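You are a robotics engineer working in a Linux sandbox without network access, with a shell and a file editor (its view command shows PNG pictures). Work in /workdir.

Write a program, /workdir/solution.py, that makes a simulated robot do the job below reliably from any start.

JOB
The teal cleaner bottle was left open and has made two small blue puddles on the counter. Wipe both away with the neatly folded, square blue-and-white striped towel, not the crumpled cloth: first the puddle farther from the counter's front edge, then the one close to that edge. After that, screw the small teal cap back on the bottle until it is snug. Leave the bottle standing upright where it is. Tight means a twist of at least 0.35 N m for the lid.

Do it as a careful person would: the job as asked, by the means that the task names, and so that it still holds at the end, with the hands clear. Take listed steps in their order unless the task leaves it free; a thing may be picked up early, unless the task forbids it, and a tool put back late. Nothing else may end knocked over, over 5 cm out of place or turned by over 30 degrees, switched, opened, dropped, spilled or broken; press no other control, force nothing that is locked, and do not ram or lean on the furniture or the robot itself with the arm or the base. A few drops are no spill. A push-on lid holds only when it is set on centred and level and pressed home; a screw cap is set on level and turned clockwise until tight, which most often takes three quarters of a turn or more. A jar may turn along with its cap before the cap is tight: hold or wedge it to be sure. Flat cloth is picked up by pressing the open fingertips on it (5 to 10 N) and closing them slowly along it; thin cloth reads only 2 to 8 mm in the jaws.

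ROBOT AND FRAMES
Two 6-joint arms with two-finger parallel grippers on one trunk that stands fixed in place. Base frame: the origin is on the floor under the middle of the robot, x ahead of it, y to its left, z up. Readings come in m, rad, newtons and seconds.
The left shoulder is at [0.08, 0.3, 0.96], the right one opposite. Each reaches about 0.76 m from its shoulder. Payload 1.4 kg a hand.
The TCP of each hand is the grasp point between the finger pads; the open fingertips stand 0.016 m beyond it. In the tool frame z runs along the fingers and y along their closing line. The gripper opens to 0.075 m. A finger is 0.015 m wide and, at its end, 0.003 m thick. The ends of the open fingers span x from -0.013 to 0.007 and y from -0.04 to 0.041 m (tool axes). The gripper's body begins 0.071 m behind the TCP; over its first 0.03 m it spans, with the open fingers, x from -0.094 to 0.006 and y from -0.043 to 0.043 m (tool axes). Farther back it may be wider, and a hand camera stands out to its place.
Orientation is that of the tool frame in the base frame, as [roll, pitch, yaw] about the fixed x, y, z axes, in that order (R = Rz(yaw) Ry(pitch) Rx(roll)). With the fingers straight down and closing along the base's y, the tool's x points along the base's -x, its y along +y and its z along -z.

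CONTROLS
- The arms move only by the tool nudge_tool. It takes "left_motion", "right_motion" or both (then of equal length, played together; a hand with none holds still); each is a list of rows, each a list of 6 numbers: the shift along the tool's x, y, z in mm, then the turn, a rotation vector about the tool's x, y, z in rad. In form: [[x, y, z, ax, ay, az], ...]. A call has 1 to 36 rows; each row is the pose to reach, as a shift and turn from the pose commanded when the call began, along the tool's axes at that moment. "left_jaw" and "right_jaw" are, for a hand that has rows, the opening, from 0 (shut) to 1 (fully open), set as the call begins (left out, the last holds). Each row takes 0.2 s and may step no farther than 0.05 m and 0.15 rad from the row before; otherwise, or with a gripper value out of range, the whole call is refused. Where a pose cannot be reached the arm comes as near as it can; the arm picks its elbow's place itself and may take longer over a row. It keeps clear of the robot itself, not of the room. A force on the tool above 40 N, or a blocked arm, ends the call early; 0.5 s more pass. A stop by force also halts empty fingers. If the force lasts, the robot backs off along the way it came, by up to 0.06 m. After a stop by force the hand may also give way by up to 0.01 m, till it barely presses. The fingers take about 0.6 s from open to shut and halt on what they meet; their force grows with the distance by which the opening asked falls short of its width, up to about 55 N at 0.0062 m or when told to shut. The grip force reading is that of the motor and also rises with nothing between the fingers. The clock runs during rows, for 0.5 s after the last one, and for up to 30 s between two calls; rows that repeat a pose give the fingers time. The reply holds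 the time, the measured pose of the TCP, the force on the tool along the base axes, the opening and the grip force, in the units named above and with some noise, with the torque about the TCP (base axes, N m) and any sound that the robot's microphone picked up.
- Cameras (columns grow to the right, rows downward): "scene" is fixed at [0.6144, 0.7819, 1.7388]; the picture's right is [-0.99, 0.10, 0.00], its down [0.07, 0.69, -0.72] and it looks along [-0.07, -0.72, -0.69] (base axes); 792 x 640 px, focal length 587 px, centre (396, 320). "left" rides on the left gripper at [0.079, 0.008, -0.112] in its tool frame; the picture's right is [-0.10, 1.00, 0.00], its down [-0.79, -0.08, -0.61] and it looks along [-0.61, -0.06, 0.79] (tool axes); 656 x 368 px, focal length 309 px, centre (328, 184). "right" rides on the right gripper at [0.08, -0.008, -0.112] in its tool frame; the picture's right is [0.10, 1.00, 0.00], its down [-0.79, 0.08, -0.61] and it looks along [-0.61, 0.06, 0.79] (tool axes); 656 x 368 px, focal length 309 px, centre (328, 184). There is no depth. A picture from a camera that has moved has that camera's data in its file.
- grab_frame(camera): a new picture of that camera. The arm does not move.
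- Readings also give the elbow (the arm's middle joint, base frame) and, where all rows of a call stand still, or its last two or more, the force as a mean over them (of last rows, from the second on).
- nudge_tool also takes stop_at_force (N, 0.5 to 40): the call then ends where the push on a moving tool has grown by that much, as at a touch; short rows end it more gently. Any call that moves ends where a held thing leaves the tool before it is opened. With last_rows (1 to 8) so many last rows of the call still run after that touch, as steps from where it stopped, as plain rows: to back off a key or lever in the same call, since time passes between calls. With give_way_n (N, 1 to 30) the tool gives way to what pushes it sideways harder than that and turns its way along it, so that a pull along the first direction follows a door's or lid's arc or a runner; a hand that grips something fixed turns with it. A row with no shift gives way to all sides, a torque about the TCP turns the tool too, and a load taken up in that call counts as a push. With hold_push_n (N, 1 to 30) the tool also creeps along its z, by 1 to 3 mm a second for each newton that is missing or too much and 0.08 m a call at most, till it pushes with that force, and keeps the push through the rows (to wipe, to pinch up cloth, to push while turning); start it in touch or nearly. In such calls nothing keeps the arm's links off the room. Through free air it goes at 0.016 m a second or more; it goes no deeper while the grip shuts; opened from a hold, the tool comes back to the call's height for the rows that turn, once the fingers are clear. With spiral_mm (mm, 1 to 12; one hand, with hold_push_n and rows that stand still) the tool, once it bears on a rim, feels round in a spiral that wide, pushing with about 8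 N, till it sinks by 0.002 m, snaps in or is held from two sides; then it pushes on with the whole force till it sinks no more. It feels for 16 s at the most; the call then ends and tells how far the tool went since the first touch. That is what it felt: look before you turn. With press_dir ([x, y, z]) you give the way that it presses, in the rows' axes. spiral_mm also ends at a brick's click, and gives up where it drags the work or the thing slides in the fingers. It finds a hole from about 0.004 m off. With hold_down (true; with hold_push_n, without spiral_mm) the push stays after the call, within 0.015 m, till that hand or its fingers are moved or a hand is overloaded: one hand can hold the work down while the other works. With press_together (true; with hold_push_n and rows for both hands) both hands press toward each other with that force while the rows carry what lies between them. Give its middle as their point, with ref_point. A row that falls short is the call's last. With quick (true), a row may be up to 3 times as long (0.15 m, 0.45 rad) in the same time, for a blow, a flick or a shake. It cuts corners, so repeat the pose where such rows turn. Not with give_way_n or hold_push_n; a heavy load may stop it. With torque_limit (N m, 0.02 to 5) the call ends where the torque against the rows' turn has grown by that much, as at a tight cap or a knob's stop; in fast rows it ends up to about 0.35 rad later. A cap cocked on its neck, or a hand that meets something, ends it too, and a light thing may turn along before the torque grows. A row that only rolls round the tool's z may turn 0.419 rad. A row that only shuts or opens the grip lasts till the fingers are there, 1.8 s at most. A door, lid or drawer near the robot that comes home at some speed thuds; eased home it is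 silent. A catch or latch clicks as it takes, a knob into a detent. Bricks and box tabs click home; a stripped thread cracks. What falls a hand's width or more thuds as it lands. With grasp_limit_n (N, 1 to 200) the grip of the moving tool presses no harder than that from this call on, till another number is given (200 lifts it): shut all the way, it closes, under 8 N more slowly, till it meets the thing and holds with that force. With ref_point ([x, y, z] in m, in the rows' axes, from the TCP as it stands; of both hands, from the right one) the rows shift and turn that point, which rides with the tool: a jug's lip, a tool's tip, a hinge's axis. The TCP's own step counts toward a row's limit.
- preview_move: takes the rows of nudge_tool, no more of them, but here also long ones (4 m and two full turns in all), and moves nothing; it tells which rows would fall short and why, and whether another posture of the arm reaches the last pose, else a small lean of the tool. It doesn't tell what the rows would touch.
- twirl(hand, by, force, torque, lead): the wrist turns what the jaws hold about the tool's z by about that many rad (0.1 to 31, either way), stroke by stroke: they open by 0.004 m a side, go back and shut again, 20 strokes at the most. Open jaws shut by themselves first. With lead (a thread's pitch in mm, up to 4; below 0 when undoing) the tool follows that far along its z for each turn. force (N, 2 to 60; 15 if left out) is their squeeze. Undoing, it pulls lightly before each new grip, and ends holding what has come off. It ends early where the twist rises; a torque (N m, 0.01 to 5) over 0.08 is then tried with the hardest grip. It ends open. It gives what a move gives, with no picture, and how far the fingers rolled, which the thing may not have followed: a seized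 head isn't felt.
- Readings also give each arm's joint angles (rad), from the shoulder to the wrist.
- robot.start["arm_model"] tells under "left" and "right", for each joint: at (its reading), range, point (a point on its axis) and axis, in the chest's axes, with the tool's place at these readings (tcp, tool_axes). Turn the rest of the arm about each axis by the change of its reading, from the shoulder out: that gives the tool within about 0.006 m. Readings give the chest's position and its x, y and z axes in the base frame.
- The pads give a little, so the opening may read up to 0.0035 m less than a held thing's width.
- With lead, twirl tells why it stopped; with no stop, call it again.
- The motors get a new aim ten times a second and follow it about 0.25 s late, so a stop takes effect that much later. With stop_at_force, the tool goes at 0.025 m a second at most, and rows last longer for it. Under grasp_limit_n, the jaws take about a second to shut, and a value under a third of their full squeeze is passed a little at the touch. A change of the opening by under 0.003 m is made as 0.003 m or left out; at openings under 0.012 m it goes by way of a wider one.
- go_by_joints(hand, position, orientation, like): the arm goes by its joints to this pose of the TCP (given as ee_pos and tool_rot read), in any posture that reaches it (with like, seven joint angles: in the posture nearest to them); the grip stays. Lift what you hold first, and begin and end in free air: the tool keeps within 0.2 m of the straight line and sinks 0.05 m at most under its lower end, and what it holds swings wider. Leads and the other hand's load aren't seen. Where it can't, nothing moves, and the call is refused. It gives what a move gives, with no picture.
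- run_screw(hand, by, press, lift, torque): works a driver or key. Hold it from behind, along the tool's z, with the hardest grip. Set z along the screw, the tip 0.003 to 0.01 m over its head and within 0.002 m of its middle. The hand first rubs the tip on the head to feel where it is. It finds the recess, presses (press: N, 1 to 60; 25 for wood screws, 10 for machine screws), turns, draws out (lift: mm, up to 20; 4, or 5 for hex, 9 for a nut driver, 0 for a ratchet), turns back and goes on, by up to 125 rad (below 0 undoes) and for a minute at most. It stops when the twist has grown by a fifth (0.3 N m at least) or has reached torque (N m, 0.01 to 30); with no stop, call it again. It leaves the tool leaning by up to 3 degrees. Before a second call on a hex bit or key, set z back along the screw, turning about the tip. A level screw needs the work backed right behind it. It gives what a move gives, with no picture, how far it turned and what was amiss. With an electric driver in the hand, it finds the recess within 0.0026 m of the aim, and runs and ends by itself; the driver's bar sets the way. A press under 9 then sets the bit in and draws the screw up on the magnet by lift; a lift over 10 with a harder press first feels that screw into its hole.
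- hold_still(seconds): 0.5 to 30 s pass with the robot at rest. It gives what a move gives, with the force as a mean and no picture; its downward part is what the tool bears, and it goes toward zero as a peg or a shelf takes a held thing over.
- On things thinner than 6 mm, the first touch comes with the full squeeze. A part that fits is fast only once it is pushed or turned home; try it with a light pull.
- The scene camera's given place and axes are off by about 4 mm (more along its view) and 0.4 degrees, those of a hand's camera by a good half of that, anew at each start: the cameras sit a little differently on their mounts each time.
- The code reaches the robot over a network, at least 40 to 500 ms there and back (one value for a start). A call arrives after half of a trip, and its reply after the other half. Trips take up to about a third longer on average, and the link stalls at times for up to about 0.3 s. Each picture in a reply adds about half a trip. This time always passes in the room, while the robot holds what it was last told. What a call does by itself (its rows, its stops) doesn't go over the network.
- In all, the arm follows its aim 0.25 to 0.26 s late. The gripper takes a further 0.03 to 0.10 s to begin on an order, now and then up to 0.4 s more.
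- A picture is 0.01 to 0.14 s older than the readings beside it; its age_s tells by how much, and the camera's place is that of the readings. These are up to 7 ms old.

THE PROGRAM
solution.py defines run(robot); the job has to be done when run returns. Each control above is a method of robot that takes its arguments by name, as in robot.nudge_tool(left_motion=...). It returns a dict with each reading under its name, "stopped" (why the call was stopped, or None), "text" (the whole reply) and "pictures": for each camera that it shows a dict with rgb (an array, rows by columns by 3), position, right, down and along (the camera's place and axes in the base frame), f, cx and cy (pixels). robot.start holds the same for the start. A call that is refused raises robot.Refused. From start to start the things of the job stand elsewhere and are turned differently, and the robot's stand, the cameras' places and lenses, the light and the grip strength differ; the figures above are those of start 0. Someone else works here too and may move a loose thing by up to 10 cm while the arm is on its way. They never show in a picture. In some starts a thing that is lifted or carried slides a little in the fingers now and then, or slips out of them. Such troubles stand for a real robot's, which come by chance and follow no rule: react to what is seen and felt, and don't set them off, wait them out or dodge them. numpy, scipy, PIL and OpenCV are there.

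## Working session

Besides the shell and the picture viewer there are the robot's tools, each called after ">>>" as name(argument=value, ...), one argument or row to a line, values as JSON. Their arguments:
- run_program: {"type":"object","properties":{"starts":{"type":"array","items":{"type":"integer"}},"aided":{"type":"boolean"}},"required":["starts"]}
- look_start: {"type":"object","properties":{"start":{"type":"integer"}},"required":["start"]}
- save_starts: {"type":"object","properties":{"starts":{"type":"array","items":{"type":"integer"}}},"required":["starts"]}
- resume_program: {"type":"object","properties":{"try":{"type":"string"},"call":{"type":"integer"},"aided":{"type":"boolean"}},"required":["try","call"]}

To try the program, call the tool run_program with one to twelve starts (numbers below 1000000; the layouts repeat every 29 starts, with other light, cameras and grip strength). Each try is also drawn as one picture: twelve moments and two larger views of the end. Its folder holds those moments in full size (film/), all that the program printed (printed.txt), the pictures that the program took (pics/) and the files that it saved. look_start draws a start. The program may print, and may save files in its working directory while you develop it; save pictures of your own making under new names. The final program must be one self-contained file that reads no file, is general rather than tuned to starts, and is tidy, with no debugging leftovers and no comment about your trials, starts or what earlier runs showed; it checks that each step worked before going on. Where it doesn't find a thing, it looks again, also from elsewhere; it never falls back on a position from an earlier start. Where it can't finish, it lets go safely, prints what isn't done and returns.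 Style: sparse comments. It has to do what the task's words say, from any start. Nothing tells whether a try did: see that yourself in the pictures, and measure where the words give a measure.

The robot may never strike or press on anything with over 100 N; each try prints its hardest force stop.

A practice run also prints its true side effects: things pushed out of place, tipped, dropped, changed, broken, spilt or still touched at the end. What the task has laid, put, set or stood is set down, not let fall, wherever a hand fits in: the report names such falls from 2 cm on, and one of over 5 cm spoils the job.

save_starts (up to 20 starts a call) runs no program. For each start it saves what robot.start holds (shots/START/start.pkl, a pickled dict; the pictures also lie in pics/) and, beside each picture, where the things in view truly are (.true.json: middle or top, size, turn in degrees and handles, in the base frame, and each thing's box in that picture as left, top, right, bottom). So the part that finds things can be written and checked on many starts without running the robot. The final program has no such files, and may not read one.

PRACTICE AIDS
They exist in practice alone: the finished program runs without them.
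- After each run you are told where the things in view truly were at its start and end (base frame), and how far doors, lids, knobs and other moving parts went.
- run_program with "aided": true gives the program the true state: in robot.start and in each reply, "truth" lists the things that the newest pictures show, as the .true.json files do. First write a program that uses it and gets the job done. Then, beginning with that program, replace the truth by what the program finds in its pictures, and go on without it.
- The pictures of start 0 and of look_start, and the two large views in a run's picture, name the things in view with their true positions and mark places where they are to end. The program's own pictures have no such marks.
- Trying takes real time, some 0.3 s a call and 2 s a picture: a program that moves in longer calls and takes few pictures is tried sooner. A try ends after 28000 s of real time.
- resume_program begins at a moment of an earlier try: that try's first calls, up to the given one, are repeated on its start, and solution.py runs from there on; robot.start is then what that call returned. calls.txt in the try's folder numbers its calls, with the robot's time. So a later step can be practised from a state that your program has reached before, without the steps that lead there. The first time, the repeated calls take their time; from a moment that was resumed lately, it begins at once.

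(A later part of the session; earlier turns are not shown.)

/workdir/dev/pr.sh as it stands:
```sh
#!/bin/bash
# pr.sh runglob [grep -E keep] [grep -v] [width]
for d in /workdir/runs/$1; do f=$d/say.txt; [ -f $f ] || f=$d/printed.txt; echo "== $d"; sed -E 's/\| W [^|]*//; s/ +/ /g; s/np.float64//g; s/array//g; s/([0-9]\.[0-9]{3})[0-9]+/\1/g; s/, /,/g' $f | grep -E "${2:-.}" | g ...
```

>>> run_program(
  starts=[251,171,270,217,3001,3016,3031,3049,3064,3080,3095,3110],
  aided=true,
)

```text
start 251: the program ran to its end; ended at 388 s after 228 calls; force stops 0; side effects: none; picture: runs/042_start251/film.png
truly, at the start (base frame, m): folded tea towel middle [0.68, 0.3, 0.922], turned -90.0 degrees; cleaner bottle middle [0.55, -0.199, 1.038], turned -82.0 degrees; lid middle [0.55, -0.08, 0.926], turned -90.0 degrees; utensil drawer middle [0.688, 0.228, 0.727], slid to 0.0 (shut 0.0, open 0.42); towel drawer middle [0.687, -0.44, 0.725], slid to 0.0 (shut 0.0, open 0.42); dish cloth middle [0.702, 0.532, 0.927], its own corners [[0.622, 0.569, 0.915], [0.635, 0.51, 0.916], [0.769, 0.43, 0.915], [0.778, 0.639, 0.915]], 53% lying open
truly, at the end (base frame, m): folded tea towel middle [0.684, 0.316, 0.922], turned -81.0 degrees; cleaner bottle middle [0.548, -0.194, 1.038], turned -81.0 degrees; lid middle [0.548, -0.194, 1.154], turned 51.0 degrees
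truly, parts that move: utensil drawer slides from 0 (shut) to 420 (open) mm: 0 at the start, 0 to 0 on the way, 0 at the end; towel drawer slides from 0 (shut) to 420 (open) mm: 0 at the start, 0 to 0 on the way, 0 at the end
[228] Both puddles are wiped and the cap is tight.

start 171: the program ran to its end; ended at 381 s after 266 calls; force stops 0; side effects: none; picture: runs/042_start171/film.png
truly, at the start (base frame, m): folded tea towel middle [0.68, 0.3, 0.922], turned -90.0 degrees; cleaner bottle middle [0.646, -0.204, 1.038], turned -61.0 degrees; lid middle [0.55, -0.08, 0.926], turned -90.0 degrees; utensil drawer middle [0.688, 0.228, 0.727], slid to 0.0 (shut 0.0, open 0.42); towel drawer middle [0.687, -0.44, 0.725], slid to 0.0 (shut 0.0, open 0.42); dish cloth middle [0.702, 0.532, 0.927], its own corners [[0.622, 0.569, 0.915], [0.635, 0.51, 0.916], [0.769, 0.43, 0.915], [0.778, 0.639, 0.915]], 53% lying open; mug middle [0.805, -0.38, 0.961], turned -120.0 degrees
truly, at the end (base frame, m): folded tea towel middle [0.684, 0.293, 0.922], turned -99.0 degrees; cleaner bottle middle [0.642, -0.195, 1.038], turned -61.0 degrees; lid middle [0.642, -0.195, 1.154], turned 34.0 degrees
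truly, parts that move: utensil drawer slides from 0 (shut) to 420 (open) mm: 0 at the start, 0 to 0 on the way, 0 at the end; towel drawer slides from 0 (shut) to 420 (open) mm: 0 at the start, 0 to 0 on the way, 0 at the end
[266] Both puddles are wiped and the cap is tight.

start 270: the program ran to its end; ended at 329 s after 239 calls; force stops 0; side effects: none; picture: runs/042_start270/film.png
truly, at the start (base frame, m): folded tea towel middle [0.68, 0.35, 0.922], turned -90.0 degrees; cleaner bottle middle [0.673, -0.148, 1.038], turned 121.0 degrees; lid middle [0.55, -0.03, 0.926], turned -90.0 degrees; utensil drawer middle [0.688, 0.278, 0.727], slid to 0.0 (shut 0.0, open 0.42); towel drawer middle [0.687, -0.39, 0.725], slid to 0.0 (shut 0.0, open 0.42); dish cloth middle [0.702, 0.582, 0.927], its own corners [[0.622, 0.619, 0.915], [0.635, 0.56, 0.916], [0.769, 0.48, 0.915], [0.778, 0.689, 0.915]], 53% lying open; mug middle [0.805, -0.33, 0.961], turned -120.0 degrees
truly, at the end (base frame, m): folded tea towel middle [0.683, 0.346, 0.922], turned -91.0 degrees; cleaner bottle middle [0.673, -0.155, 1.038], turned 120.0 degrees
truly, parts that move: utensil drawer slides from 0 (shut) to 420 (open) mm: 0 at the start, 0 to 0 on the way, 0 at the end; towel drawer slides from 0 (shut) to 420 (open) mm: 0 at the start, 0 to 0 on the way, 0 at the end
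[239] Both puddles are wiped and the cap is tight.

start 217: the program ran to its end; ended at 455 s after 253 calls; force stops 0; side effects: none; picture: runs/042_start217/film.png
truly, at the start (base frame, m): folded tea towel middle [0.68, 0.3, 0.922], turned -90.0 degrees; cleaner bottle middle [0.533, -0.304, 1.038], turned -158.0 degrees; lid middle [0.55, -0.08, 0.926], turned -90.0 degrees; utensil drawer middle [0.688, 0.228, 0.727], slid to 0.0 (shut 0.0, open 0.42); dish cloth middle [0.702, 0.532, 0.927], its own corners [[0.622, 0.569, 0.915], [0.635, 0.51, 0.916], [0.769, 0.43, 0.915], [0.778, 0.639, 0.915]], 53% lying open; towel drawer middle [0.687, -0.44, 0.725], slid to 0.0 (shut 0.0, open 0.42)
truly, at the end (base frame, m): folded tea towel middle [0.678, 0.312, 0.922], turned -89.0 degrees; cleaner bottle middle [0.53, -0.299, 1.038], turned -151.0 degrees; lid middle [0.53, -0.299, 1.154], turned 53.0 degrees
truly, parts that move: utensil drawer slides from 0 (shut) to 420 (open) mm: 0 at the start, 0 to 0 on the way, 0 at the end; towel drawer slides from 0 (shut) to 420 (open) mm: 0 at the start, 0 to 0 on the way, 0 at the end
[253] Both puddles are wiped and the cap is tight.

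start 3001: the program ran to its end; ended at 344 s after 251 calls; force stops 0; side effects: none; picture: runs/042_start3001/film.png
truly, at the start (base frame, m): folded tea towel middle [0.68, 0.3, 0.922], turned -90.0 degrees; cleaner bottle middle [0.533, -0.304, 1.038], turned -158.0 degrees; lid middle [0.55, -0.08, 0.926], turned -90.0 degrees; utensil drawer middle [0.688, 0.228, 0.727], slid to 0.0 (shut 0.0, open 0.42); dish cloth middle [0.702, 0.532, 0.927], its own corners [[0.622, 0.569, 0.915], [0.635, 0.51, 0.916], [0.769, 0.43, 0.915], [0.778, 0.639, 0.915]], 53% lying open; towel drawer middle [0.687, -0.44, 0.725], slid to 0.0 (shut 0.0, open 0.42)
truly, at the end (base frame, m): folded tea towel middle [0.687, 0.29, 0.922], turned -97.0 degrees; cleaner bottle middle [0.535, -0.297, 1.038], turned -153.0 degrees; lid middle [0.535, -0.297, 1.154], turned 53.0 degrees
truly, parts that move: utensil drawer slides from 0 (shut) to 420 (open) mm: 0 at the start, 0 to 0 on the way, 0 at the end; towel drawer slides from 0 (shut) to 420 (open) mm: 0 at the start, 0 to 0 on the way, 0 at the end
[251] Both puddles are wiped and the cap is tight.

start 3016: the program ran to its end; ended at 270 s after 205 calls; force stops 0; side effects: none; picture: runs/042_start3016/film.png
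truly, at the start (base frame, m): folded tea towel middle [0.68, 0.35, 0.922], turned -90.0 degrees; cleaner bottle middle [0.537, -0.099, 1.038], turned 0.0 degrees; lid middle [0.55, -0.03, 0.926], turned -90.0 degrees; utensil drawer middle [0.688, 0.278, 0.727], slid to 0.0 (shut 0.0, open 0.42); towel drawer middle [0.687, -0.39, 0.725], slid to 0.0 (shut 0.0, open 0.42); mug middle [0.805, -0.33, 0.961], turned -120.0 degrees; dish cloth middle [0.702, 0.582, 0.927], its own corners [[0.622, 0.619, 0.915], [0.635, 0.56, 0.916], [0.769, 0.48, 0.915], [0.778, 0.689, 0.915]], 53% lying open
truly, at the end (base frame, m): folded tea towel middle [0.694, 0.351, 0.922], turned -104.0 degrees; cleaner bottle middle [0.532, -0.101, 1.038], turned -1.0 degrees; lid middle [0.532, -0.101, 1.154], turned 82.0 degrees
truly, parts that move: utensil drawer slides from 0 (shut) to 420 (open) mm: 0 at the start, 0 to 0 on the way, 0 at the end; towel drawer slides from 0 (shut) to 420 (open) mm: 0 at the start, 0 to 0 on the way, 0 at the end
[205] Both puddles are wiped and the cap is tight.

start 3031: the program ran to its end; ended at 356 s after 195 calls; force stops 0; side effects: none; picture: runs/042_start3031/film.png
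truly, at the start (base frame, m): folded tea towel middle [0.68, 0.3, 0.922], turned -90.0 degrees; cleaner bottle middle [0.541, -0.172, 1.038], turned -138.0 degrees; lid middle [0.55, -0.08, 0.926], turned -90.0 degrees; utensil drawer middle [0.688, 0.228, 0.727], slid to 0.0 (shut 0.0, open 0.42); towel drawer middle [0.687, -0.44, 0.725], slid to 0.0 (shut 0.0, open 0.42); dish cloth middle [0.702, 0.532, 0.927], its own corners [[0.622, 0.569, 0.915], [0.635, 0.51, 0.916], [0.769, 0.43, 0.915], [0.778, 0.639, 0.915]], 53% lying open; mug middle [0.805, -0.38, 0.961], turned -120.0 degrees
truly, at the end (base frame, m): folded tea towel middle [0.682, 0.282, 0.922], turned -100.0 degrees; cleaner bottle middle [0.525, -0.16, 1.038], turned -138.0 degrees; lid middle [0.525, -0.16, 1.154], turned 59.0 degrees
truly, parts that move: utensil drawer slides from 0 (shut) to 420 (open) mm: 0 at the start, 0 to 0 on the way, 0 at the end; towel drawer slides from 0 (shut) to 420 (open) mm: 0 at the start, 0 to 0 on the way, 0 at the end
[195] Both puddles are wiped and the cap is tight.

start 3049: the program ran to its end; ended at 344 s after 258 calls; force stops 0; side effects: none; picture: runs/042_start3049/film.png
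truly, at the start (base frame, m): folded tea towel middle [0.53, 0.25, 0.922], turned -90.0 degrees; cleaner bottle middle [0.617, -0.27, 1.038], turned 69.0 degrees; dish cloth middle [0.552, 0.482, 0.927], its own corners [[0.472, 0.519, 0.915], [0.485, 0.46, 0.916], [0.619, 0.38, 0.915], [0.628, 0.589, 0.915]], 53% lying open; lid middle [0.4, -0.13, 0.926], turned -90.0 degrees; utensil drawer middle [0.538, 0.178, 0.727], slid to 0.0 (shut 0.0, open 0.42); towel drawer middle [0.537, -0.49, 0.725], slid to 0.0 (shut 0.0, open 0.42)
truly, at the end (base frame, m): folded tea towel middle [0.538, 0.234, 0.922], turned -95.0 degrees; cleaner bottle middle [0.616, -0.269, 1.038], turned 73.0 degrees; dish cloth middle [0.552, 0.482, 0.927], its own corners [[0.472, 0.519, 0.915], [0.485, 0.46, 0.916], [0.619, 0.38, 0.915], [0.628, 0.589, 0.915]], 53% lying open; lid middle [0.616, -0.269, 1.154], turned 41.0 degrees; utensil drawer middle [0.538, 0.178, 0.727], slid to 0.0 (shut 0.0, open 0.42); mug middle [0.655, -0.43, 0.961], turned -120.0 degrees
truly, parts that move: utensil drawer slides from 0 (shut) to 420 (open) mm: 0 at the start, 0 to 0 on the way, 0 at the end; towel drawer slides from 0 (shut) to 420 (open) mm: 0 at the start, 0 to 0 on the way, 0 at the end
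[258] Both puddles are wiped and the cap is tight.

start 3064: the program ran to its end; ended at 444 s after 279 calls; force stops 0; side effects: none; picture: runs/042_start3064/film.png
truly, at the start (base frame, m): folded tea towel middle [0.68, 0.3, 0.922], turned -90.0 degrees; cleaner bottle middle [0.55, -0.199, 1.038], turned -82.0 degrees; lid middle [0.55, -0.08, 0.926], turned -90.0 degrees; utensil drawer middle [0.688, 0.228, 0.727], slid to 0.0 (shut 0.0, open 0.42); towel drawer middle [0.687, -0.44, 0.725], slid to 0.0 (shut 0.0, open 0.42); dish cloth middle [0.702, 0.532, 0.927], its own corners [[0.622, 0.569, 0.915], [0.635, 0.51, 0.916], [0.769, 0.43, 0.915], [0.778, 0.639, 0.915]], 53% lying open
truly, at the end (base frame, m): folded tea towel middle [0.689, 0.292, 0.922], turned -90.0 degrees; cleaner bottle middle [0.551, -0.208, 1.038], turned -86.0 degrees; lid middle [0.551, -0.208, 1.154], turned 52.0 degrees
truly, parts that move: utensil drawer slides from 0 (shut) to 420 (open) mm: 0 at the start, 0 to 0 on the way, 0 at the end; towel drawer slides from 0 (shut) to 420 (open) mm: 0 at the start, 0 to 0 on the way, 0 at the end
[208] Trouble: the bottle's move was cut short (stopped in row 3 (right hand): the arm was blocked; the commanded pose is now the measured one).
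[247] Trouble: the hand was stopped while it turned the cap.
[279] Both puddles are wiped and the cap is tight.

start 3080: the program ran to its end; ended at 351 s after 266 calls; force stops 0; side effects: none; picture: runs/042_start3080/film.png
truly, at the start (base frame, m): folded tea towel middle [0.68, 0.3, 0.922], turned -90.0 degrees; cleaner bottle middle [0.694, -0.213, 1.038], turned 54.0 degrees; lid middle [0.55, -0.08, 0.926], turned -90.0 degrees; utensil drawer middle [0.688, 0.228, 0.727], slid to 0.0 (shut 0.0, open 0.42); towel drawer middle [0.687, -0.44, 0.725], slid to 0.0 (shut 0.0, open 0.42); dish cloth middle [0.702, 0.532, 0.927], its own corners [[0.622, 0.569, 0.915], [0.635, 0.51, 0.916], [0.769, 0.43, 0.915], [0.778, 0.639, 0.915]], 53% lying open
truly, at the end (base frame, m): folded tea towel middle [0.685, 0.289, 0.922], turned -98.0 degrees; cleaner bottle middle [0.681, -0.211, 1.038], turned 54.0 degrees
truly, parts that move: utensil drawer slides from 0 (shut) to 420 (open) mm: 0 at the start, 0 to 0 on the way, 0 at the end; towel drawer slides from 0 (shut) to 420 (open) mm: 0 at the start, 0 to 0 on the way, 0 at the end
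[266] Both puddles are wiped and the cap is tight.

start 3095: the program ran to its end; ended at 391 s after 271 calls; force stops 0; side effects: none; picture: runs/042_start3095/film.png
truly, at the start (base frame, m): folded tea towel middle [0.68, 0.3, 0.922], turned -90.0 degrees; cleaner bottle middle [0.624, -0.337, 1.038], turned 128.0 degrees; lid middle [0.55, -0.08, 0.926], turned -90.0 degrees; utensil drawer middle [0.688, 0.228, 0.727], slid to 0.0 (shut 0.0, open 0.42); towel drawer middle [0.687, -0.44, 0.725], slid to 0.0 (shut 0.0, open 0.42); dish cloth middle [0.702, 0.532, 0.927], its own corners [[0.622, 0.569, 0.915], [0.635, 0.51, 0.916], [0.769, 0.43, 0.915], [0.778, 0.639, 0.915]], 53% lying open
truly, at the end (base frame, m): folded tea towel middle [0.682, 0.295, 0.922], turned -95.0 degrees; cleaner bottle middle [0.622, -0.332, 1.038], turned 130.0 degrees; lid middle [0.622, -0.332, 1.154], turned 32.0 degrees
truly, parts that move: utensil drawer slides from 0 (shut) to 420 (open) mm: 0 at the start, 0 to 0 on the way, 0 at the end; towel drawer slides from 0 (shut) to 420 (open) mm: 0 at the start, 0 to 0 on the way, 0 at the end
[146] Trouble: the left hand did not get hold of the bottle.
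[271] Both puddles are wiped and the cap is tight.

start 3110: the program ran to its end; ended at 509 s after 315 calls; force stops 0; side effects: none; picture: runs/042_start3110/film.png
truly, at the start (base frame, m): folded tea towel middle [0.68, 0.3, 0.922], turned -90.0 degrees; cleaner bottle middle [0.557, -0.335, 1.038], turned -9.0 degrees; lid middle [0.55, -0.08, 0.926], turned -90.0 degrees; utensil drawer middle [0.688, 0.228, 0.727], slid to 0.0 (shut 0.0, open 0.42); dish cloth middle [0.702, 0.532, 0.927], its own corners [[0.622, 0.569, 0.915], [0.635, 0.51, 0.916], [0.769, 0.43, 0.915], [0.778, 0.639, 0.915]], 53% lying open; towel drawer middle [0.687, -0.44, 0.725], slid to 0.0 (shut 0.0, open 0.42)
truly, at the end (base frame, m): folded tea towel middle [0.687, 0.295, 0.922], turned -90.0 degrees; cleaner bottle middle [0.552, -0.332, 1.038], turned -13.0 degrees; lid middle [0.552, -0.332, 1.154], turned 41.0 degrees
truly, parts that move: utensil drawer slides from 0 (shut) to 420 (open) mm: 0 at the start, 0 to 0 on the way, 0 at the end; towel drawer slides from 0 (shut) to 420 (open) mm: 0 at the start, 0 to 0 on the way, 0 at the end
[111] Trouble: the thread had not caught yet.
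[179] Trouble: the bottle slipped out of the fingers.
[203] Trouble: the thread had not caught yet.
[315] Both puddles are wiped and the cap is tight.
```

```bash
cd /workdir/dev; ./pr.sh '042_start3064' . 'hook|  twist|towel|hold |hover|pressed|wet' 170 | sed -n '25,200p'; ./pr.sh '042_start3095' . 'hook|  twist|towel|hold |hover|pressed|wet|carry' 170 | sed -n '14,50p'
```

```text
<112> bottle [ 0.572 -0.223 0.913 -0.242] -13.891 0.563 | B [0.552,-0.228,1.038] 165.0 0 C [0.552,-0.227,1.155] 61.0 1
<112> engaged [ 88. 154.976] [-2.121 -1.545 -1.543] | B [0.552,-0.228,1.038] 165.0 0 C [0.552,-0.227,1.155] 61.0 1
<116> regrip [ 0.530 -0.238 1.161 ] [ 0.530 -0.226 1.161] | B [0.552,-0.229,1.038] 165.0 0 C [0.552,-0.229,1.155] 62.0 0
<121> bottle [ 0.559 -0.237 0.899 -0.655] -37.541 0.319 | B [0.552,-0.236,1.038] 142.0 0 C [0.551,-0.236,1.155] 3.0 0
<124> bottle [ 0.576 -0.236 0.909 -0.649] -37.236 0.535 | B [0.552,-0.236,1.038] 142.0 0 C [0.551,-0.236,1.155] 2.0 0
<124> engaged [ 58.516 190.147] [-2.013 -0.015 1.054] | B [0.552,-0.236,1.038] 142.0 0 C [0.551,-0.236,1.155] 2.0 0
<128> regrip [ 0.531 -0.245 1.160] [ 0.530 -0.238 1.161 ] | B [0.552,-0.237,1.038] 142.0 0 C [0.552,-0.237,1.154] 2.0 0
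<133> left sees [ 0.567 -0.226 0.908 -0.613 ] 0.490 | B [0.552,-0.237,1.038] 142.0 0 C [0.552,-0.237,1.154] 2.0 0
<135> left sees [ 0.572 -0.224 0.907 -0.668] 0.461 | B [0.552,-0.237,1.038] 142.0 0 C [0.552,-0.237,1.154] 2.0 0
<139> left grip 0.058 [ 4.831 -0.943 6.161 ] | B [0.552,-0.237,1.038] 142.0 0 C [0.552,-0.237,1.154] 2.0 0
<141> twist 43 [0.13 0.03] 1.4 | B [0.552,-0.237,1.038] 142.0 0 C [0.552,-0.237,1.154] -5.0 0
<143> twist 34 [0.12 0.01] 1.3 | B [0.552,-0.237,1.038] 142.0 0 C [0.552,-0.237,1.154] -14.0 0
<145> twist 26 [0.07 0.02] 1.5 | B [0.552,-0.237,1.038] 142.0 0 C [0.552,-0.237,1.154] -22.0 0
<147> twist 17 [0.1 0.06] 1.3 | B [0.552,-0.237,1.038] 142.0 0 C [0.553,-0.237,1.154] -31.0 0
<149> twist 8 [ 0.1 -0.02] 1.6 | B [0.552,-0.237,1.038] 142.0 0 C [0.553,-0.237,1.154] -39.0 0
<151> twist 4 [0.11 0.02] 1.3 | B [0.553,-0.237,1.038] 142.0 0 C [0.553,-0.237,1.154] -44.0 0
<155> regrip [ 0.532 -0.246 1.159] [ 0.531 -0.245 1.160] | B [0.553,-0.237,1.038] 142.0 0 C [0.553,-0.237,1.154] -43.0 0
<159> twist 42 [ 0.14 -0.02] 1.5 | B [0.553,-0.237,1.038] 142.0 0 C [0.553,-0.238,1.154] -51.0 0
<161> twist 33 [0.25 0.12] 1.7 | B [0.553,-0.237,1.038] 142.0 0 C [0.554,-0.237,1.154] -59.0 0
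<163> twist 25 [0.45 0.28] 2.1 | B [0.553,-0.237,1.038] 142.0 0 C [0.553,-0.238,1.154] -68.0 0
<165> twist 22 [0.59 0.33] 2.5 | B [0.553,-0.237,1.038] 142.0 0 C [0.554,-0.237,1.154] -70.0 0
<167> twist 19 [0.59 0.31] 2.6 | B [0.553,-0.237,1.038] 142.0 0 C [0.554,-0.237,1.154] -73.0 0
<169> twist 16 [0.74 0.45] 2.5 | B [0.553,-0.237,1.038] 141.0 0 C [0.554,-0.238,1.154] -76.0 0
<171> twist 13 [0.7 0.45] 3.1 | B [0.553,-0.237,1.038] 141.0 0 C [0.554,-0.238,1.154] -78.0 0
<173> twist 10 [0.77 0.51] 2.8 | B [0.553,-0.237,1.038] 141.0 0 C [0.554,-0.238,1.154] -81.0 0
<178> bottle [ 0.556 -0.243 0.912 -0.536] -30.751 0.291 | B [0.553,-0.238,1.038] 141.0 1 C [0.554,-0.239,1.154] -80.0 1
<181> bottle [ 0.576 -0.235 0.906 -0.659] -37.802 0.610 | B [0.553,-0.238,1.038] 141.0 1 C [0.554,-0.239,1.154] -80.0 1
<181> back [-0.792 38.561 0. ] 132.960 | B [0.553,-0.238,1.038] 141.0 1 C [0.554,-0.239,1.154] -80.0 1
<185> regrip [ 0.529 -0.238 1.159] [ 0.532 -0.246 1.159] | B [0.553,-0.237,1.038] 141.0 0 C [0.553,-0.237,1.154] -80.0 0
<192> regrip [ 0.528 -0.235 1.159] [ 0.529 -0.238 1.159] | B [0.551,-0.232,1.038] -132.0 0 C [0.551,-0.232,1.154] 7.0 0
<196> bottle [ 0.559 -0.232 0.889 1.685] 96.573 0.297 | B [0.549,-0.234,1.038] -88.0 0 C [0.549,-0.234,1.154] 51.0 0
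<199> bottle [ 0.567 -0.226 0.910 1.635] 93.711 0.710 | B [0.549,-0.233,1.038] -87.0 0 C [0.549,-0.233,1.154] 52.0 0
<199> back [ 2.995 31.452 0. ] 1.446 | B [0.549,-0.233,1.038] -87.0 0 C [0.549,-0.233,1.154] 52.0 0
<207> lifted 4.5 8.415 1.001 | B [0.548,-0.232,1.044] -86.0 0 C [0.549,-0.232,1.159] 53.0 0
 <208> STOP stopped in row 3 (right hand): the arm was blocked; the commanded pose is now the measured one
Trouble: the bottle's move was cut short (stopped in row 3 (right hand): the arm was blocked; the commanded pose is now the measured one).
<213> bottle [ 0.548 -0.220 0.906 1.636] 93.749 0.405 | B [0.542,-0.217,1.038] -85.0 0 C [0.542,-0.217,1.154] 54.0 0
<216> bottle [ 0.559 -0.208 0.911 1.699] 97.385 0.680 | B [0.542,-0.217,1.038] -85.0 0 C [0.542,-0.217,1.154] 54.0 0
<216> back [-29.069 1.607 0. ] -2.226 | B [0.542,-0.217,1.038] -85.0 0 C [0.542,-0.217,1.154] 54.0 0
<219> rise 44.0 | B [0.542,-0.217,1.038] -85.0 0 C [0.542,-0.217,1.154] 54.0 0
<221> rise 25.0 | B [0.542,-0.217,1.038] -85.0 0 C [0.542,-0.217,1.154] 54.0 0
<224> regrip [ 0.520 -0.224 1.160] [ 0.522 -0.223 1.161] | B [0.542,-0.217,1.038] -85.0 0 C [0.542,-0.217,1.154] 54.0 0
 <233> STOP stopped in row 3 (right hand): the arm was blocked; the commanded pose is now the measured one
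 <234> STOP stopped in row 4 (right hand): the arm was blocked; the commanded pose is now the measured one
 <235> STOP stopped in row 4 (right hand): the arm was blocked; the commanded pose is now the measured one
 <236> STOP stopped in row 4 (right hand): the arm was blocked; the commanded pose is now the measured one
 <237> STOP stopped in row 5 (right hand): the arm was blocked; the commanded pose is now the measured one
 <238> STOP stopped in row 5 (right hand): the arm was blocked; the commanded pose is now the measured one
<239> lifted 6.300 9.583 1.018 | B [0.541,-0.22,1.047] -84.0 0 C [0.542,-0.221,1.162] 55.0 0
<241> carry 64.544 3.522 | B [0.565,-0.202,1.103] -86.0 10 C [0.546,-0.205,1.217] 54.0 10
<243> bottle [ 0.554 -0.209 0.915 1.733] 99.297 0.342 | B [0.551,-0.206,1.039] -86.0 1 C [0.552,-0.204,1.154] 53.0 1
<246> bottle [ 0.566 -0.196 0.912 1.672] 95.811 0.6 | B [0.551,-0.206,1.039] -86.0 1 C [0.552,-0.204,1.154] 53.0 1
<246> back [0.584 0.319 0. ] -0.653 | B [0.551,-0.206,1.039] -86.0 1 C [0.552,-0.204,1.154] 53.0 1
 <247> STOP stopped in row 2 (right hand): the arm was blocked; the commanded pose is now the measured one
Trouble: the hand was stopped while it turned the cap.
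<252> bottle [ 0.557 -0.209 0.901 1.642] 94.122 0.527 | B [0.55,-0.208,1.038] -86.0 0 C [0.55,-0.208,1.154] 53.0 0
<255> bottle [ 0.565 -0.197 0.912 1.687] 96.693 0.705 | B [0.55,-0.208,1.038] -86.0 0 C [0.55,-0.208,1.154] 53.0 0
<255> back [-35.568 -9.158 0. ] -1.535 | B [0.55,-0.208,1.038] -86.0 0 C [0.55,-0.208,1.154] 53.0 0
<258> rise 44.0 | B [0.55,-0.208,1.038] -86.0 0 C [0.55,-0.208,1.154] 53.0 0
<260> rise 25.0 | B [0.55,-0.208,1.038] -86.0 0 C [0.55,-0.208,1.154] 53.0 0
<263> regrip [ 0.528 -0.214 1.160] [ 0.530 -0.214 1.161 ] | B [0.55,-0.208,1.038] -86.0 0 C [0.55,-0.208,1.154] 53.0 0
<267> bottle [ 0.558 -0.208 0.897 1.694] 97.073 0.4 | B [0.551,-0.208,1.038] -87.0 0 C [0.551,-0.208,1.154] 52.0 0
<270> bottle [ 0.569 -0.200 0.910 1.654 ] 94.769 0.690 | B [0.551,-0.208,1.038] -87.0 0 C [0.551,-0.208,1.154] 52.0 0
<270> back [1.839 5.044 0. ] 0.389 | B [0.551,-0.208,1.038] -87.0 0 C [0.551,-0.208,1.154] 52.0 0
<275> bottle [ 0.556 -0.211 0.906 1.609] 92.200 0.513 | B [0.551,-0.208,1.038] -86.0 0 C [0.551,-0.208,1.154] 52.0 0
<278> bottle [ 0.568 -0.198 0.911 1.665] 95.450 0.741 | B [0.551,-0.208,1.038] -86.0 0 C [0.551,-0.208,1.154] 52.0 0
<279> end | B [0.551,-0.208,1.038] -86.0 0 C [0.551,-0.208,1.154] 52.0 0
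Both puddles are wiped and the cap is tight.
<68> sight [ 0.625 -0.333 1.147] held [-1.554 1.492 -3.231] [ 0. 11.1 0.1] [6.3 2.7] 0.98 [ 7.227 1.188 42.335] | B [0.624,-0.337,1.038] 128.0 0 C [0.631,-0.336,1.189] -6
<72> sight [ 0.625 -0.333 1.148 ] held [-1.794 1.423 -2.972] [ 0. 11.1 0.2] [6.5 2.7] 0.99 [ 2.8 1.283 38.661] | B [0.624,-0.337,1.038] 128.0 0 C [0.626,-0.336,1.186] -66
<83> seated [-1.119 0.270 -0.950] | B [0.622,-0.338,1.038] 128.0 0 C [0.622,-0.339,1.157] -67.0 0
<86> bottle [ 0.620 -0.347 0.909 1.805] 103.439 0.563 | B [0.619,-0.341,1.038] 102.0 1 C [0.62,-0.34,1.156] -138.0 1
<86> engaged [72.041 45.880] [-1.561 -1.588 -0.218] | B [0.619,-0.341,1.038] 102.0 1 C [0.62,-0.34,1.156] -138.0 1
<90> regrip [ 0.618 -0.339 1.156] [ 0.625 -0.334 1.157 ] | B [0.617,-0.343,1.038] 102.0 0 C [0.617,-0.343,1.156] -138.0 0
<99> bottle [ 0.616 -0.349 0.910 1.607] 92.091 0.521 | B [0.615,-0.342,1.039] 90.0 1 C [0.617,-0.341,1.156] 135.0 1
<102> bottle [ 0.613 -0.341 0.927 1.655] 94.876 0.541 | B [0.615,-0.342,1.039] 90.0 1 C [0.617,-0.341,1.156] 135.0 2
<102> engaged [ 88. 125.317] [-0.251 0.76 -0.316 ] | B [0.615,-0.342,1.039] 90.0 1 C [0.617,-0.341,1.156] 135.0 2
<102> into reach (([-0.069,0.105,0. ]),(0.552)) | B [0.615,-0.342,1.039] 90.0 1 C [0.617,-0.341,1.156] 135.0 2
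<110> lifted 4.5 6.803 1.001 | B [0.612,-0.345,1.044] 89.0 3 C [0.617,-0.341,1.161] 135.0 3
<126> bottle [ 0.557 -0.250 0.922 2.096] 120.121 0.471 | B [0.549,-0.241,1.039] 120.0 3 C [0.55,-0.236,1.156] 166.0 3
<129> bottle [ 0.564 -0.255 0.918 2.494] 142.932 0.5 | B [0.549,-0.241,1.039] 121.0 2 C [0.55,-0.236,1.156] 166.0 3
<133> regrip [ 0.550 -0.243 1.154] [ 0.549 -0.233 1.156] | B [0.549,-0.247,1.038] 121.0 0 C [0.549,-0.247,1.155] 166.0 0
<138> left sees [ 0.515 -0.216 0.905 2.474] 0.421 | B [0.548,-0.247,1.038] 120.0 0 C [0.548,-0.247,1.155] 166.0 0
<140> left sees [ 0.519 -0.217 0.896 2.435 ] 0.357 | B [0.548,-0.247,1.038] 120.0 0 C [0.548,-0.247,1.155] 166.0 0
<146> left grip 0.0 [ 1.584 -0.535 1.757] | B [0.549,-0.248,1.038] 119.0 0 C [0.549,-0.248,1.155] 166.0 0
<154> bottle [ 0.552 -0.254 0.911 2.068] 118.523 0.8 | B [0.549,-0.248,1.038] 119.0 0 C [0.549,-0.248,1.155] 166.0 0
<157> rise 18.000 | B [0.549,-0.248,1.038] 119.0 0 C [0.549,-0.248,1.155] 166.0 0
<159> rise 20.000 | B [0.549,-0.248,1.038] 119.0 0 C [0.549,-0.248,1.155] 166.0 0
<162> regrip [ 0.552 -0.246 1.155] [ 0.554 -0.244 1.155] | B [0.549,-0.248,1.038] 119.0 0 C [0.549,-0.248,1.155] 166.0 0
<169> regrip [ 0.550 -0.246 1.154] [ 0.552 -0.246 1.155] | B [0.549,-0.248,1.038] 119.0 0 C [0.549,-0.248,1.155] 166.0 0
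<173> left sees [ 0.552 -0.246 0.915 1.994] 0.518 | B [0.548,-0.247,1.038] 119.0 0 C [0.547,-0.247,1.155] 166.0 1
<175> left sees [ 0.552 -0.247 0.915 2.012] 0.462 | B [0.548,-0.247,1.038] 119.0 0 C [0.547,-0.247,1.155] 167.0 0
<179> left grip 0.059 [ 2.389 -4.588 6.987] | B [0.548,-0.247,1.038] 120.0 0 C [0.547,-0.247,1.155] 167.0 1
<181> twist 42 [0.08 0.06] 1.0 | B [0.548,-0.247,1.038] 120.0 0 C [0.547,-0.247,1.155] 159.0 1
<183> twist 33 [0.09 0.03] 0.8 | B [0.548,-0.247,1.038] 120.0 0 C [0.548,-0.247,1.155] 151.0 0
<185> twist 24 [0.07 0.08] 0.5 | B [0.548,-0.247,1.038] 120.0 0 C [0.548,-0.247,1.155] 142.0 0
<187> twist 16 [ 0.13 -0.01] 0.6 | B [0.549,-0.247,1.038] 120.0 0 C [0.548,-0.246,1.155] 133.0 0
<189> twist 7 [0.09 0.06] 0.5 | B [0.549,-0.247,1.038] 120.0 0 C [0.549,-0.246,1.155] 125.0 0
<191> twist -1 [0.09 0.06] 0.2 | B [0.548,-0.247,1.038] 120.0 0 C [0.547,-0.247,1.155] 116.0 0
<193> twist -10 [0.08 0.1 ] 0.4 | B [0.548,-0.247,1.038] 119.0 0 C [0.547,-0.247,1.155] 107.0 0
<195> twist -19 [0.09 0.05] 0.1 | B [0.548,-0.247,1.038] 120.0 0 C [0.547,-0.247,1.155] 99.0 0
<199> regrip [ 0.55 -0.245 1.154] [ 0.550 -0.246 1.154] | B [0.548,-0.247,1.038] 120.0 0 C [0.548,-0.247,1.155] 99.0 0
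<202> twist 42 [0.1 0.07] 0.9 | B [0.548,-0.248,1.038] 120.0 0 C [0.547,-0.247,1.154] 91.0 0
<204> twist 33 [ 0.11 -0.01] 0.6 | B [0.548,-0.248,1.038] 120.0 0 C [0.547,-0.248,1.154] 82.0 0
<206> twist 24 [0.11 0.06] 0.7 | B [0.549,-0.247,1.038] 120.0 0 C [0.548,-0.247,1.154] 74.0 0
```

```bash
cd /workdir/dev; ./pr.sh '042_start3110' . 'hook|  twist|towel|hold |hover|pressed|wet' 170 | sed -n '8,100p'
```

```text
<53> close look [ 0.543 -0.079 0.926] | B [0.557,-0.335,1.038] -9.0 0 C [0.55,-0.08,0.926] -90.0 0
<58> at cap [ 0.237 -0.114 1.769] | B [0.557,-0.335,1.038] -9.0 0 C [0.55,-0.08,0.926] -90.0 0
<59> gripped 0.038 | B [0.557,-0.335,1.038] -9.0 0 C [0.55,-0.077,0.926] -90.0 0
<62> bottle [ 0.561 -0.328 0.909 2.997] 171.742 0.820 | B [0.557,-0.335,1.038] -9.0 0 C [0.449,-0.32,1.184] -94.0 6
<63> sight [ 0.553 -0.337 1.148] held [-1.969 1.154 -4.489] [0. 5.4 0.4] [ 5.4 -0.2] 0.87 [-112.085 15.371 36.523] | B [0.557,-0.335,1.038] -9.0 0 C [0.449,-0.32,1.184] -
<65> dip [ 7. 43.530] | B [0.557,-0.335,1.038] -9.0 0 C [0.557,-0.334,1.192] -94.0 1
<68> sight [ 0.548 -0.335 1.148] held [-2.041 0.675 -4.695 ] [0. 5.6 0.1] [5.4 4.1] 0.94 [ 8.025 -1.615 41.562] | B [0.557,-0.335,1.038] -9.0 0 C [0.565,-0.336,1.189] -51
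<71> sight [ 0.548 -0.334 1.149] held [-3.114 0.345 -5.383 ] [0. 5.6 0.2] [5.7 4.2] 0.94 [ 0.866 0.973 36.338] | B [0.557,-0.335,1.038] -9.0 0 C [0.558,-0.334,1.183] -51.
<87> seated [ 1.645 -0.444 -0.409] | B [0.557,-0.335,1.038] -9.0 0 C [0.557,-0.335,1.157] -51.0 0
<90> bottle [ 0.555 -0.333 0.912 2.302] 131.917 0.614 | B [0.551,-0.338,1.038] -48.0 1 C [0.553,-0.337,1.156] -139.0 1
<90> engaged [87.925 48.1 ] [-2.106 -3.053 -0.340] | B [0.551,-0.338,1.038] -48.0 1 C [0.553,-0.337,1.156] -139.0 1
<94> regrip [ 0.540 -0.339 1.157 ] [ 0.546 -0.336 1.158] | B [0.55,-0.338,1.038] -48.0 0 C [0.55,-0.338,1.156] -139.0 0
<102> bottle [ 0.555 -0.330 0.905 1.865] 106.870 0.652 | B [0.551,-0.336,1.038] -73.0 0 C [0.551,-0.336,1.155] 134.0 0
<102> engaged [ 88. 111.053] [ 0.898 1.911 -1.189] | B [0.551,-0.336,1.038] -73.0 0 C [0.551,-0.336,1.155] 134.0 0
<102> into reach (([-0.010,0.087,0. ]),(0.309)) | B [0.551,-0.336,1.038] -73.0 0 C [0.551,-0.336,1.155] 134.0 0
<110> lifted 4.5 6.838 0.940 | B [0.552,-0.337,1.043] -73.0 0 C [0.551,-0.337,1.16] 134.0 0
Trouble: the thread had not caught yet.
<116> bottle [ 0.552 -0.333 0.907 1.857] 106.420 0.621 | B [0.548,-0.338,1.038] -73.0 0 C [0.548,-0.338,1.155] 134.0 0
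<119> rise 25.0 | B [0.548,-0.338,1.038] -73.0 0 C [0.548,-0.338,1.155] 134.0 0
<121> rise 23.0 | B [0.548,-0.338,1.038] -73.0 0 C [0.548,-0.338,1.155] 134.0 0
<124> regrip [ 0.540 -0.339 1.157] [ 0.543 -0.340 1.157] | B [0.548,-0.338,1.038] -73.0 0 C [0.548,-0.338,1.155] 134.0 0
<129> bottle [ 0.546 -0.334 0.909 1.720] 98.564 0.530 | B [0.544,-0.339,1.038] -83.0 0 C [0.544,-0.339,1.155] 89.0 0
<132> bottle [ 0.544 -0.345 0.919 1.723] 98.741 0.557 | B [0.544,-0.339,1.038] -83.0 0 C [0.544,-0.339,1.155] 89.0 0
<132> engaged [44.852 14.869] [-3.331 -2.484 0.997] | B [0.544,-0.339,1.038] -83.0 0 C [0.544,-0.339,1.155] 89.0 0
<136> regrip [ 0.533 -0.341 1.155] [ 0.540 -0.339 1.157] | B [0.543,-0.34,1.038] -83.0 0 C [0.543,-0.34,1.155] 88.0 0
<144> bottle [ 0.548 -0.331 0.905 1.231] 70.558 0.508 | B [0.544,-0.338,1.038] -111.0 0 C [0.544,-0.338,1.154] 1.0 0
<147> bottle [ 0.542 -0.341 0.920 1.278] 73.250 0.623 | B [0.544,-0.338,1.038] -110.0 0 C [0.544,-0.338,1.154] 2.0 0
<147> engaged [88. 77.377] [ 1.306 2.129 -3.602] | B [0.544,-0.338,1.038] -110.0 0 C [0.544,-0.338,1.154] 2.0 0
<151> regrip [ 0.534 -0.338 1.154] [ 0.533 -0.341 1.155] | B [0.544,-0.337,1.038] -110.0 0 C [0.544,-0.337,1.154] 2.0 0
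<156> bottle [ 0.549 -0.328 0.896 0.370] 21.239 0.6 | B [0.544,-0.338,1.038] -160.0 0 C [0.544,-0.338,1.154] -85.0 0
<156> engaged [ 88. 113.367] [ 0.155 0.282 -0.105] | B [0.544,-0.338,1.038] -160.0 0 C [0.544,-0.338,1.154] -85.0 0
<156> into reach (([-0.003,0.088,0. ]),(-1.198)) | B [0.544,-0.338,1.038] -160.0 0 C [0.544,-0.338,1.154] -85.0 0
<160> regrip [ 0.535 -0.338 1.155] [ 0.534 -0.338 1.154] | B [0.544,-0.338,1.038] -160.0 0 C [0.544,-0.338,1.154] -85.0 0
<170> lifted 4.5 7.791 1.007 | B [0.543,-0.338,1.044] -160.0 0 C [0.544,-0.338,1.16] -86.0 0
<172> carry 9.161 4.491 | B [0.545,-0.329,1.045] -170.0 0 C [0.545,-0.329,1.16] -95.0 0
<174> carry 9.969 4.443 | B [0.545,-0.316,1.046] -180.0 0 C [0.545,-0.316,1.161] -105.0 0
<176> carry 9.847 4.401 | B [0.543,-0.302,1.045] 171.0 0 C [0.543,-0.302,1.161] -115.0 0
<178> carry 10.199 4.341 | B [0.543,-0.288,1.046] 161.0 0 C [0.542,-0.288,1.162] -125.0 0
 <179> STOP stopped in row 3 (right hand): the held thing left the tool; the commanded pose is now the measured one
Trouble: the bottle slipped out of the fingers.
<183> bottle [ 0.547 -0.277 0.902 -0.440] -25.257 0.782 | B [0.542,-0.285,1.038] 156.0 0 C [0.542,-0.285,1.154] -130.0 0
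<186> rise 24.0 | B [0.542,-0.285,1.038] 156.0 0 C [0.542,-0.285,1.154] -130.0 0
<188> rise 21.000 | B [0.542,-0.285,1.038] 156.0 0 C [0.542,-0.285,1.154] -130.0 0
<191> regrip [ 0.535 -0.287 1.156 ] [ 0.537 -0.287 1.156] | B [0.542,-0.285,1.038] 156.0 0 C [0.542,-0.285,1.154] -130.0 0
<193> into reach (([-0.006,0.038,0. ]),(-0.385)) | B [0.542,-0.285,1.038] 156.0 0 C [0.542,-0.285,1.154] -129.0 0
<202> lifted 5.100 6.442 0.949 | B [0.543,-0.285,1.042] 156.0 0 C [0.543,-0.285,1.157] -130.0 0
Trouble: the thread had not caught yet.
<208> bottle [ 0.545 -0.277 0.904 -0.451] -25.857 0.771 | B [0.541,-0.284,1.038] 156.0 0 C [0.541,-0.284,1.154] -130.0 0
<211> rise 24.0 | B [0.541,-0.284,1.038] 156.0 0 C [0.541,-0.284,1.154] -130.0 0
<213> rise 21.000 | B [0.541,-0.284,1.038] 156.0 0 C [0.541,-0.284,1.154] -130.0 0
<216> regrip [ 0.533 -0.286 1.156 ] [ 0.536 -0.286 1.156] | B [0.541,-0.284,1.038] 156.0 0 C [0.541,-0.284,1.154] -130.0 0
<221> bottle [ 0.544 -0.269 0.894 -1.164] -66.736 0.656 | B [0.539,-0.28,1.038] 112.0 0 C [0.539,-0.28,1.154] -174.0 0
<221> engaged [45.092 4.213] [-1.268 1.303 0.623] | B [0.539,-0.28,1.038] 112.0 0 C [0.539,-0.28,1.154] -174.0 0
<225> regrip [ 0.529 -0.281 1.154] [ 0.533 -0.286 1.156 ] | B [0.539,-0.279,1.038] 112.0 0 C [0.539,-0.279,1.154] -174.0 0
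<234> bottle [ 0.544 -0.263 0.899 -2.666] -152.764 0.619 | B [0.539,-0.273,1.038] 27.0 0 C [0.539,-0.273,1.154] 101.0 0
<234> engaged [88. 6.185] [ 0.269 4.439 -2.430] | B [0.539,-0.273,1.038] 27.0 0 C [0.539,-0.273,1.154] 101.0 0
<238> regrip [ 0.530 -0.274 1.155 ] [ 0.529 -0.281 1.154] | B [0.54,-0.273,1.038] 28.0 0 C [0.54,-0.273,1.154] 101.0 0
<244> bottle [ 0.542 -0.264 0.9 -4.080] -233.778 0.685 | B [0.538,-0.273,1.038] -54.0 0 C [0.538,-0.273,1.154] 19.0 0
<244> engaged [82.076 7.248] [-2.236 0.085 -1.105] | B [0.538,-0.273,1.038] -54.0 0 C [0.538,-0.273,1.154] 19.0 0
<248> regrip [ 0.528 -0.274 1.154] [ 0.530 -0.274 1.155 ] | B [0.537,-0.272,1.038] -54.0 0 C [0.537,-0.272,1.154] 19.0 0
<253> left sees [ 0.538 -0.272 0.914 -4.066] 0.535 | B [0.537,-0.273,1.038] -54.0 0 C [0.537,-0.273,1.154] 19.0 0
<255> left sees [ 0.539 -0.268 0.913 -4.104] 0.418 | B [0.537,-0.273,1.038] -54.0 0 C [0.537,-0.273,1.154] 19.0 0
<259> left grip 0.058 [ 1.592 -1.876 1.921] | B [0.537,-0.273,1.038] -54.0 0 C [0.537,-0.273,1.154] 19.0 0
<261> twist 39 [0.4 0.33] 1.1 | B [0.537,-0.273,1.038] -54.0 0 C [0.536,-0.273,1.154] 12.0 0
<263> twist 36 [0.48 0.28] 1.4 | B [0.537,-0.273,1.038] -54.0 0 C [0.536,-0.273,1.154] 9.0 1
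<265> twist 33 [0.5 0.38] 1.7 | B [0.537,-0.273,1.038] -54.0 0 C [0.536,-0.273,1.154] 7.0 0
<267> twist 30 [0.55 0.41] 1.8 | B [0.537,-0.273,1.038] -55.0 0 C [0.536,-0.273,1.154] 4.0 0
<269> twist 27 [0.57 0.43] 2.0 | B [0.537,-0.273,1.038] -55.0 0 C [0.536,-0.273,1.154] 2.0 0
<271> twist 24 [0.74 0.56] 1.9 | B [0.537,-0.273,1.038] -55.0 0 C [0.536,-0.273,1.154] -1.0 0
<276> bottle [ 0.541 -0.265 0.898 -4.023] -230.532 0.5 | B [0.537,-0.274,1.038] -56.0 0 C [0.536,-0.274,1.154] -2.0 0
<279> bottle [ 0.547 -0.286 0.909 -4.161] -238.411 0.473 | B [0.537,-0.274,1.038] -56.0 0 C [0.536,-0.274,1.154] -2.0 0
<279> back [ 18.564 -60.869 0. ] 42.275 | B [0.537,-0.274,1.038] -56.0 0 C [0.536,-0.274,1.154] -2.0 0
<283> regrip [ 0.530 -0.273 1.155] [ 0.528 -0.274 1.154] | B [0.537,-0.274,1.038] -56.0 0 C [0.537,-0.274,1.154] -2.0 0
<294> lifted 5.100 7.418 1.056 | B [0.539,-0.271,1.043] -56.0 0 C [0.538,-0.272,1.159] -2.0 0
<296> carry 17.706 4.664 | B [0.548,-0.278,1.053] -47.0 2 C [0.545,-0.279,1.169] 7.0 2
<298> carry 14.109 4.409 | B [0.549,-0.292,1.05] -39.0 1 C [0.548,-0.293,1.165] 16.0 1
<300> carry 11.287 4.294 | B [0.548,-0.306,1.047] -30.0 0 C [0.548,-0.307,1.163] 24.0 0
<302> carry 7.043 4.392 | B [0.548,-0.318,1.043] -22.0 0 C [0.548,-0.319,1.158] 32.0 0
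<304> carry 9.457 4.369 | B [0.553,-0.331,1.045] -14.0 0 C [0.553,-0.331,1.161] 41.0 0
<306> bottle [ 0.559 -0.322 0.895 -3.360] -192.521 0.521 | B [0.553,-0.332,1.038] -13.0 0 C [0.553,-0.332,1.154] 41.0 0
<309> bottle [ 0.560 -0.343 0.913 -3.349] -191.901 0.523 | B [0.553,-0.332,1.038] -13.0 0 C [0.553,-0.332,1.154] 41.0 0
<309> back [ 1.450 -2.938 0. ] 3.644 | B [0.553,-0.332,1.038] -13.0 0 C [0.553,-0.332,1.154] 41.0 0
<314> bottle [ 0.557 -0.324 0.900 -3.399] -194.756 0.7 | B [0.552,-0.332,1.038] -13.0 0 C [0.552,-0.332,1.154] 41.0 0
<315> end | B [0.552,-0.332,1.038] -13.0 0 C [0.552,-0.332,1.154] 41.0 0
Both puddles are wiped and the cap is tight.
```

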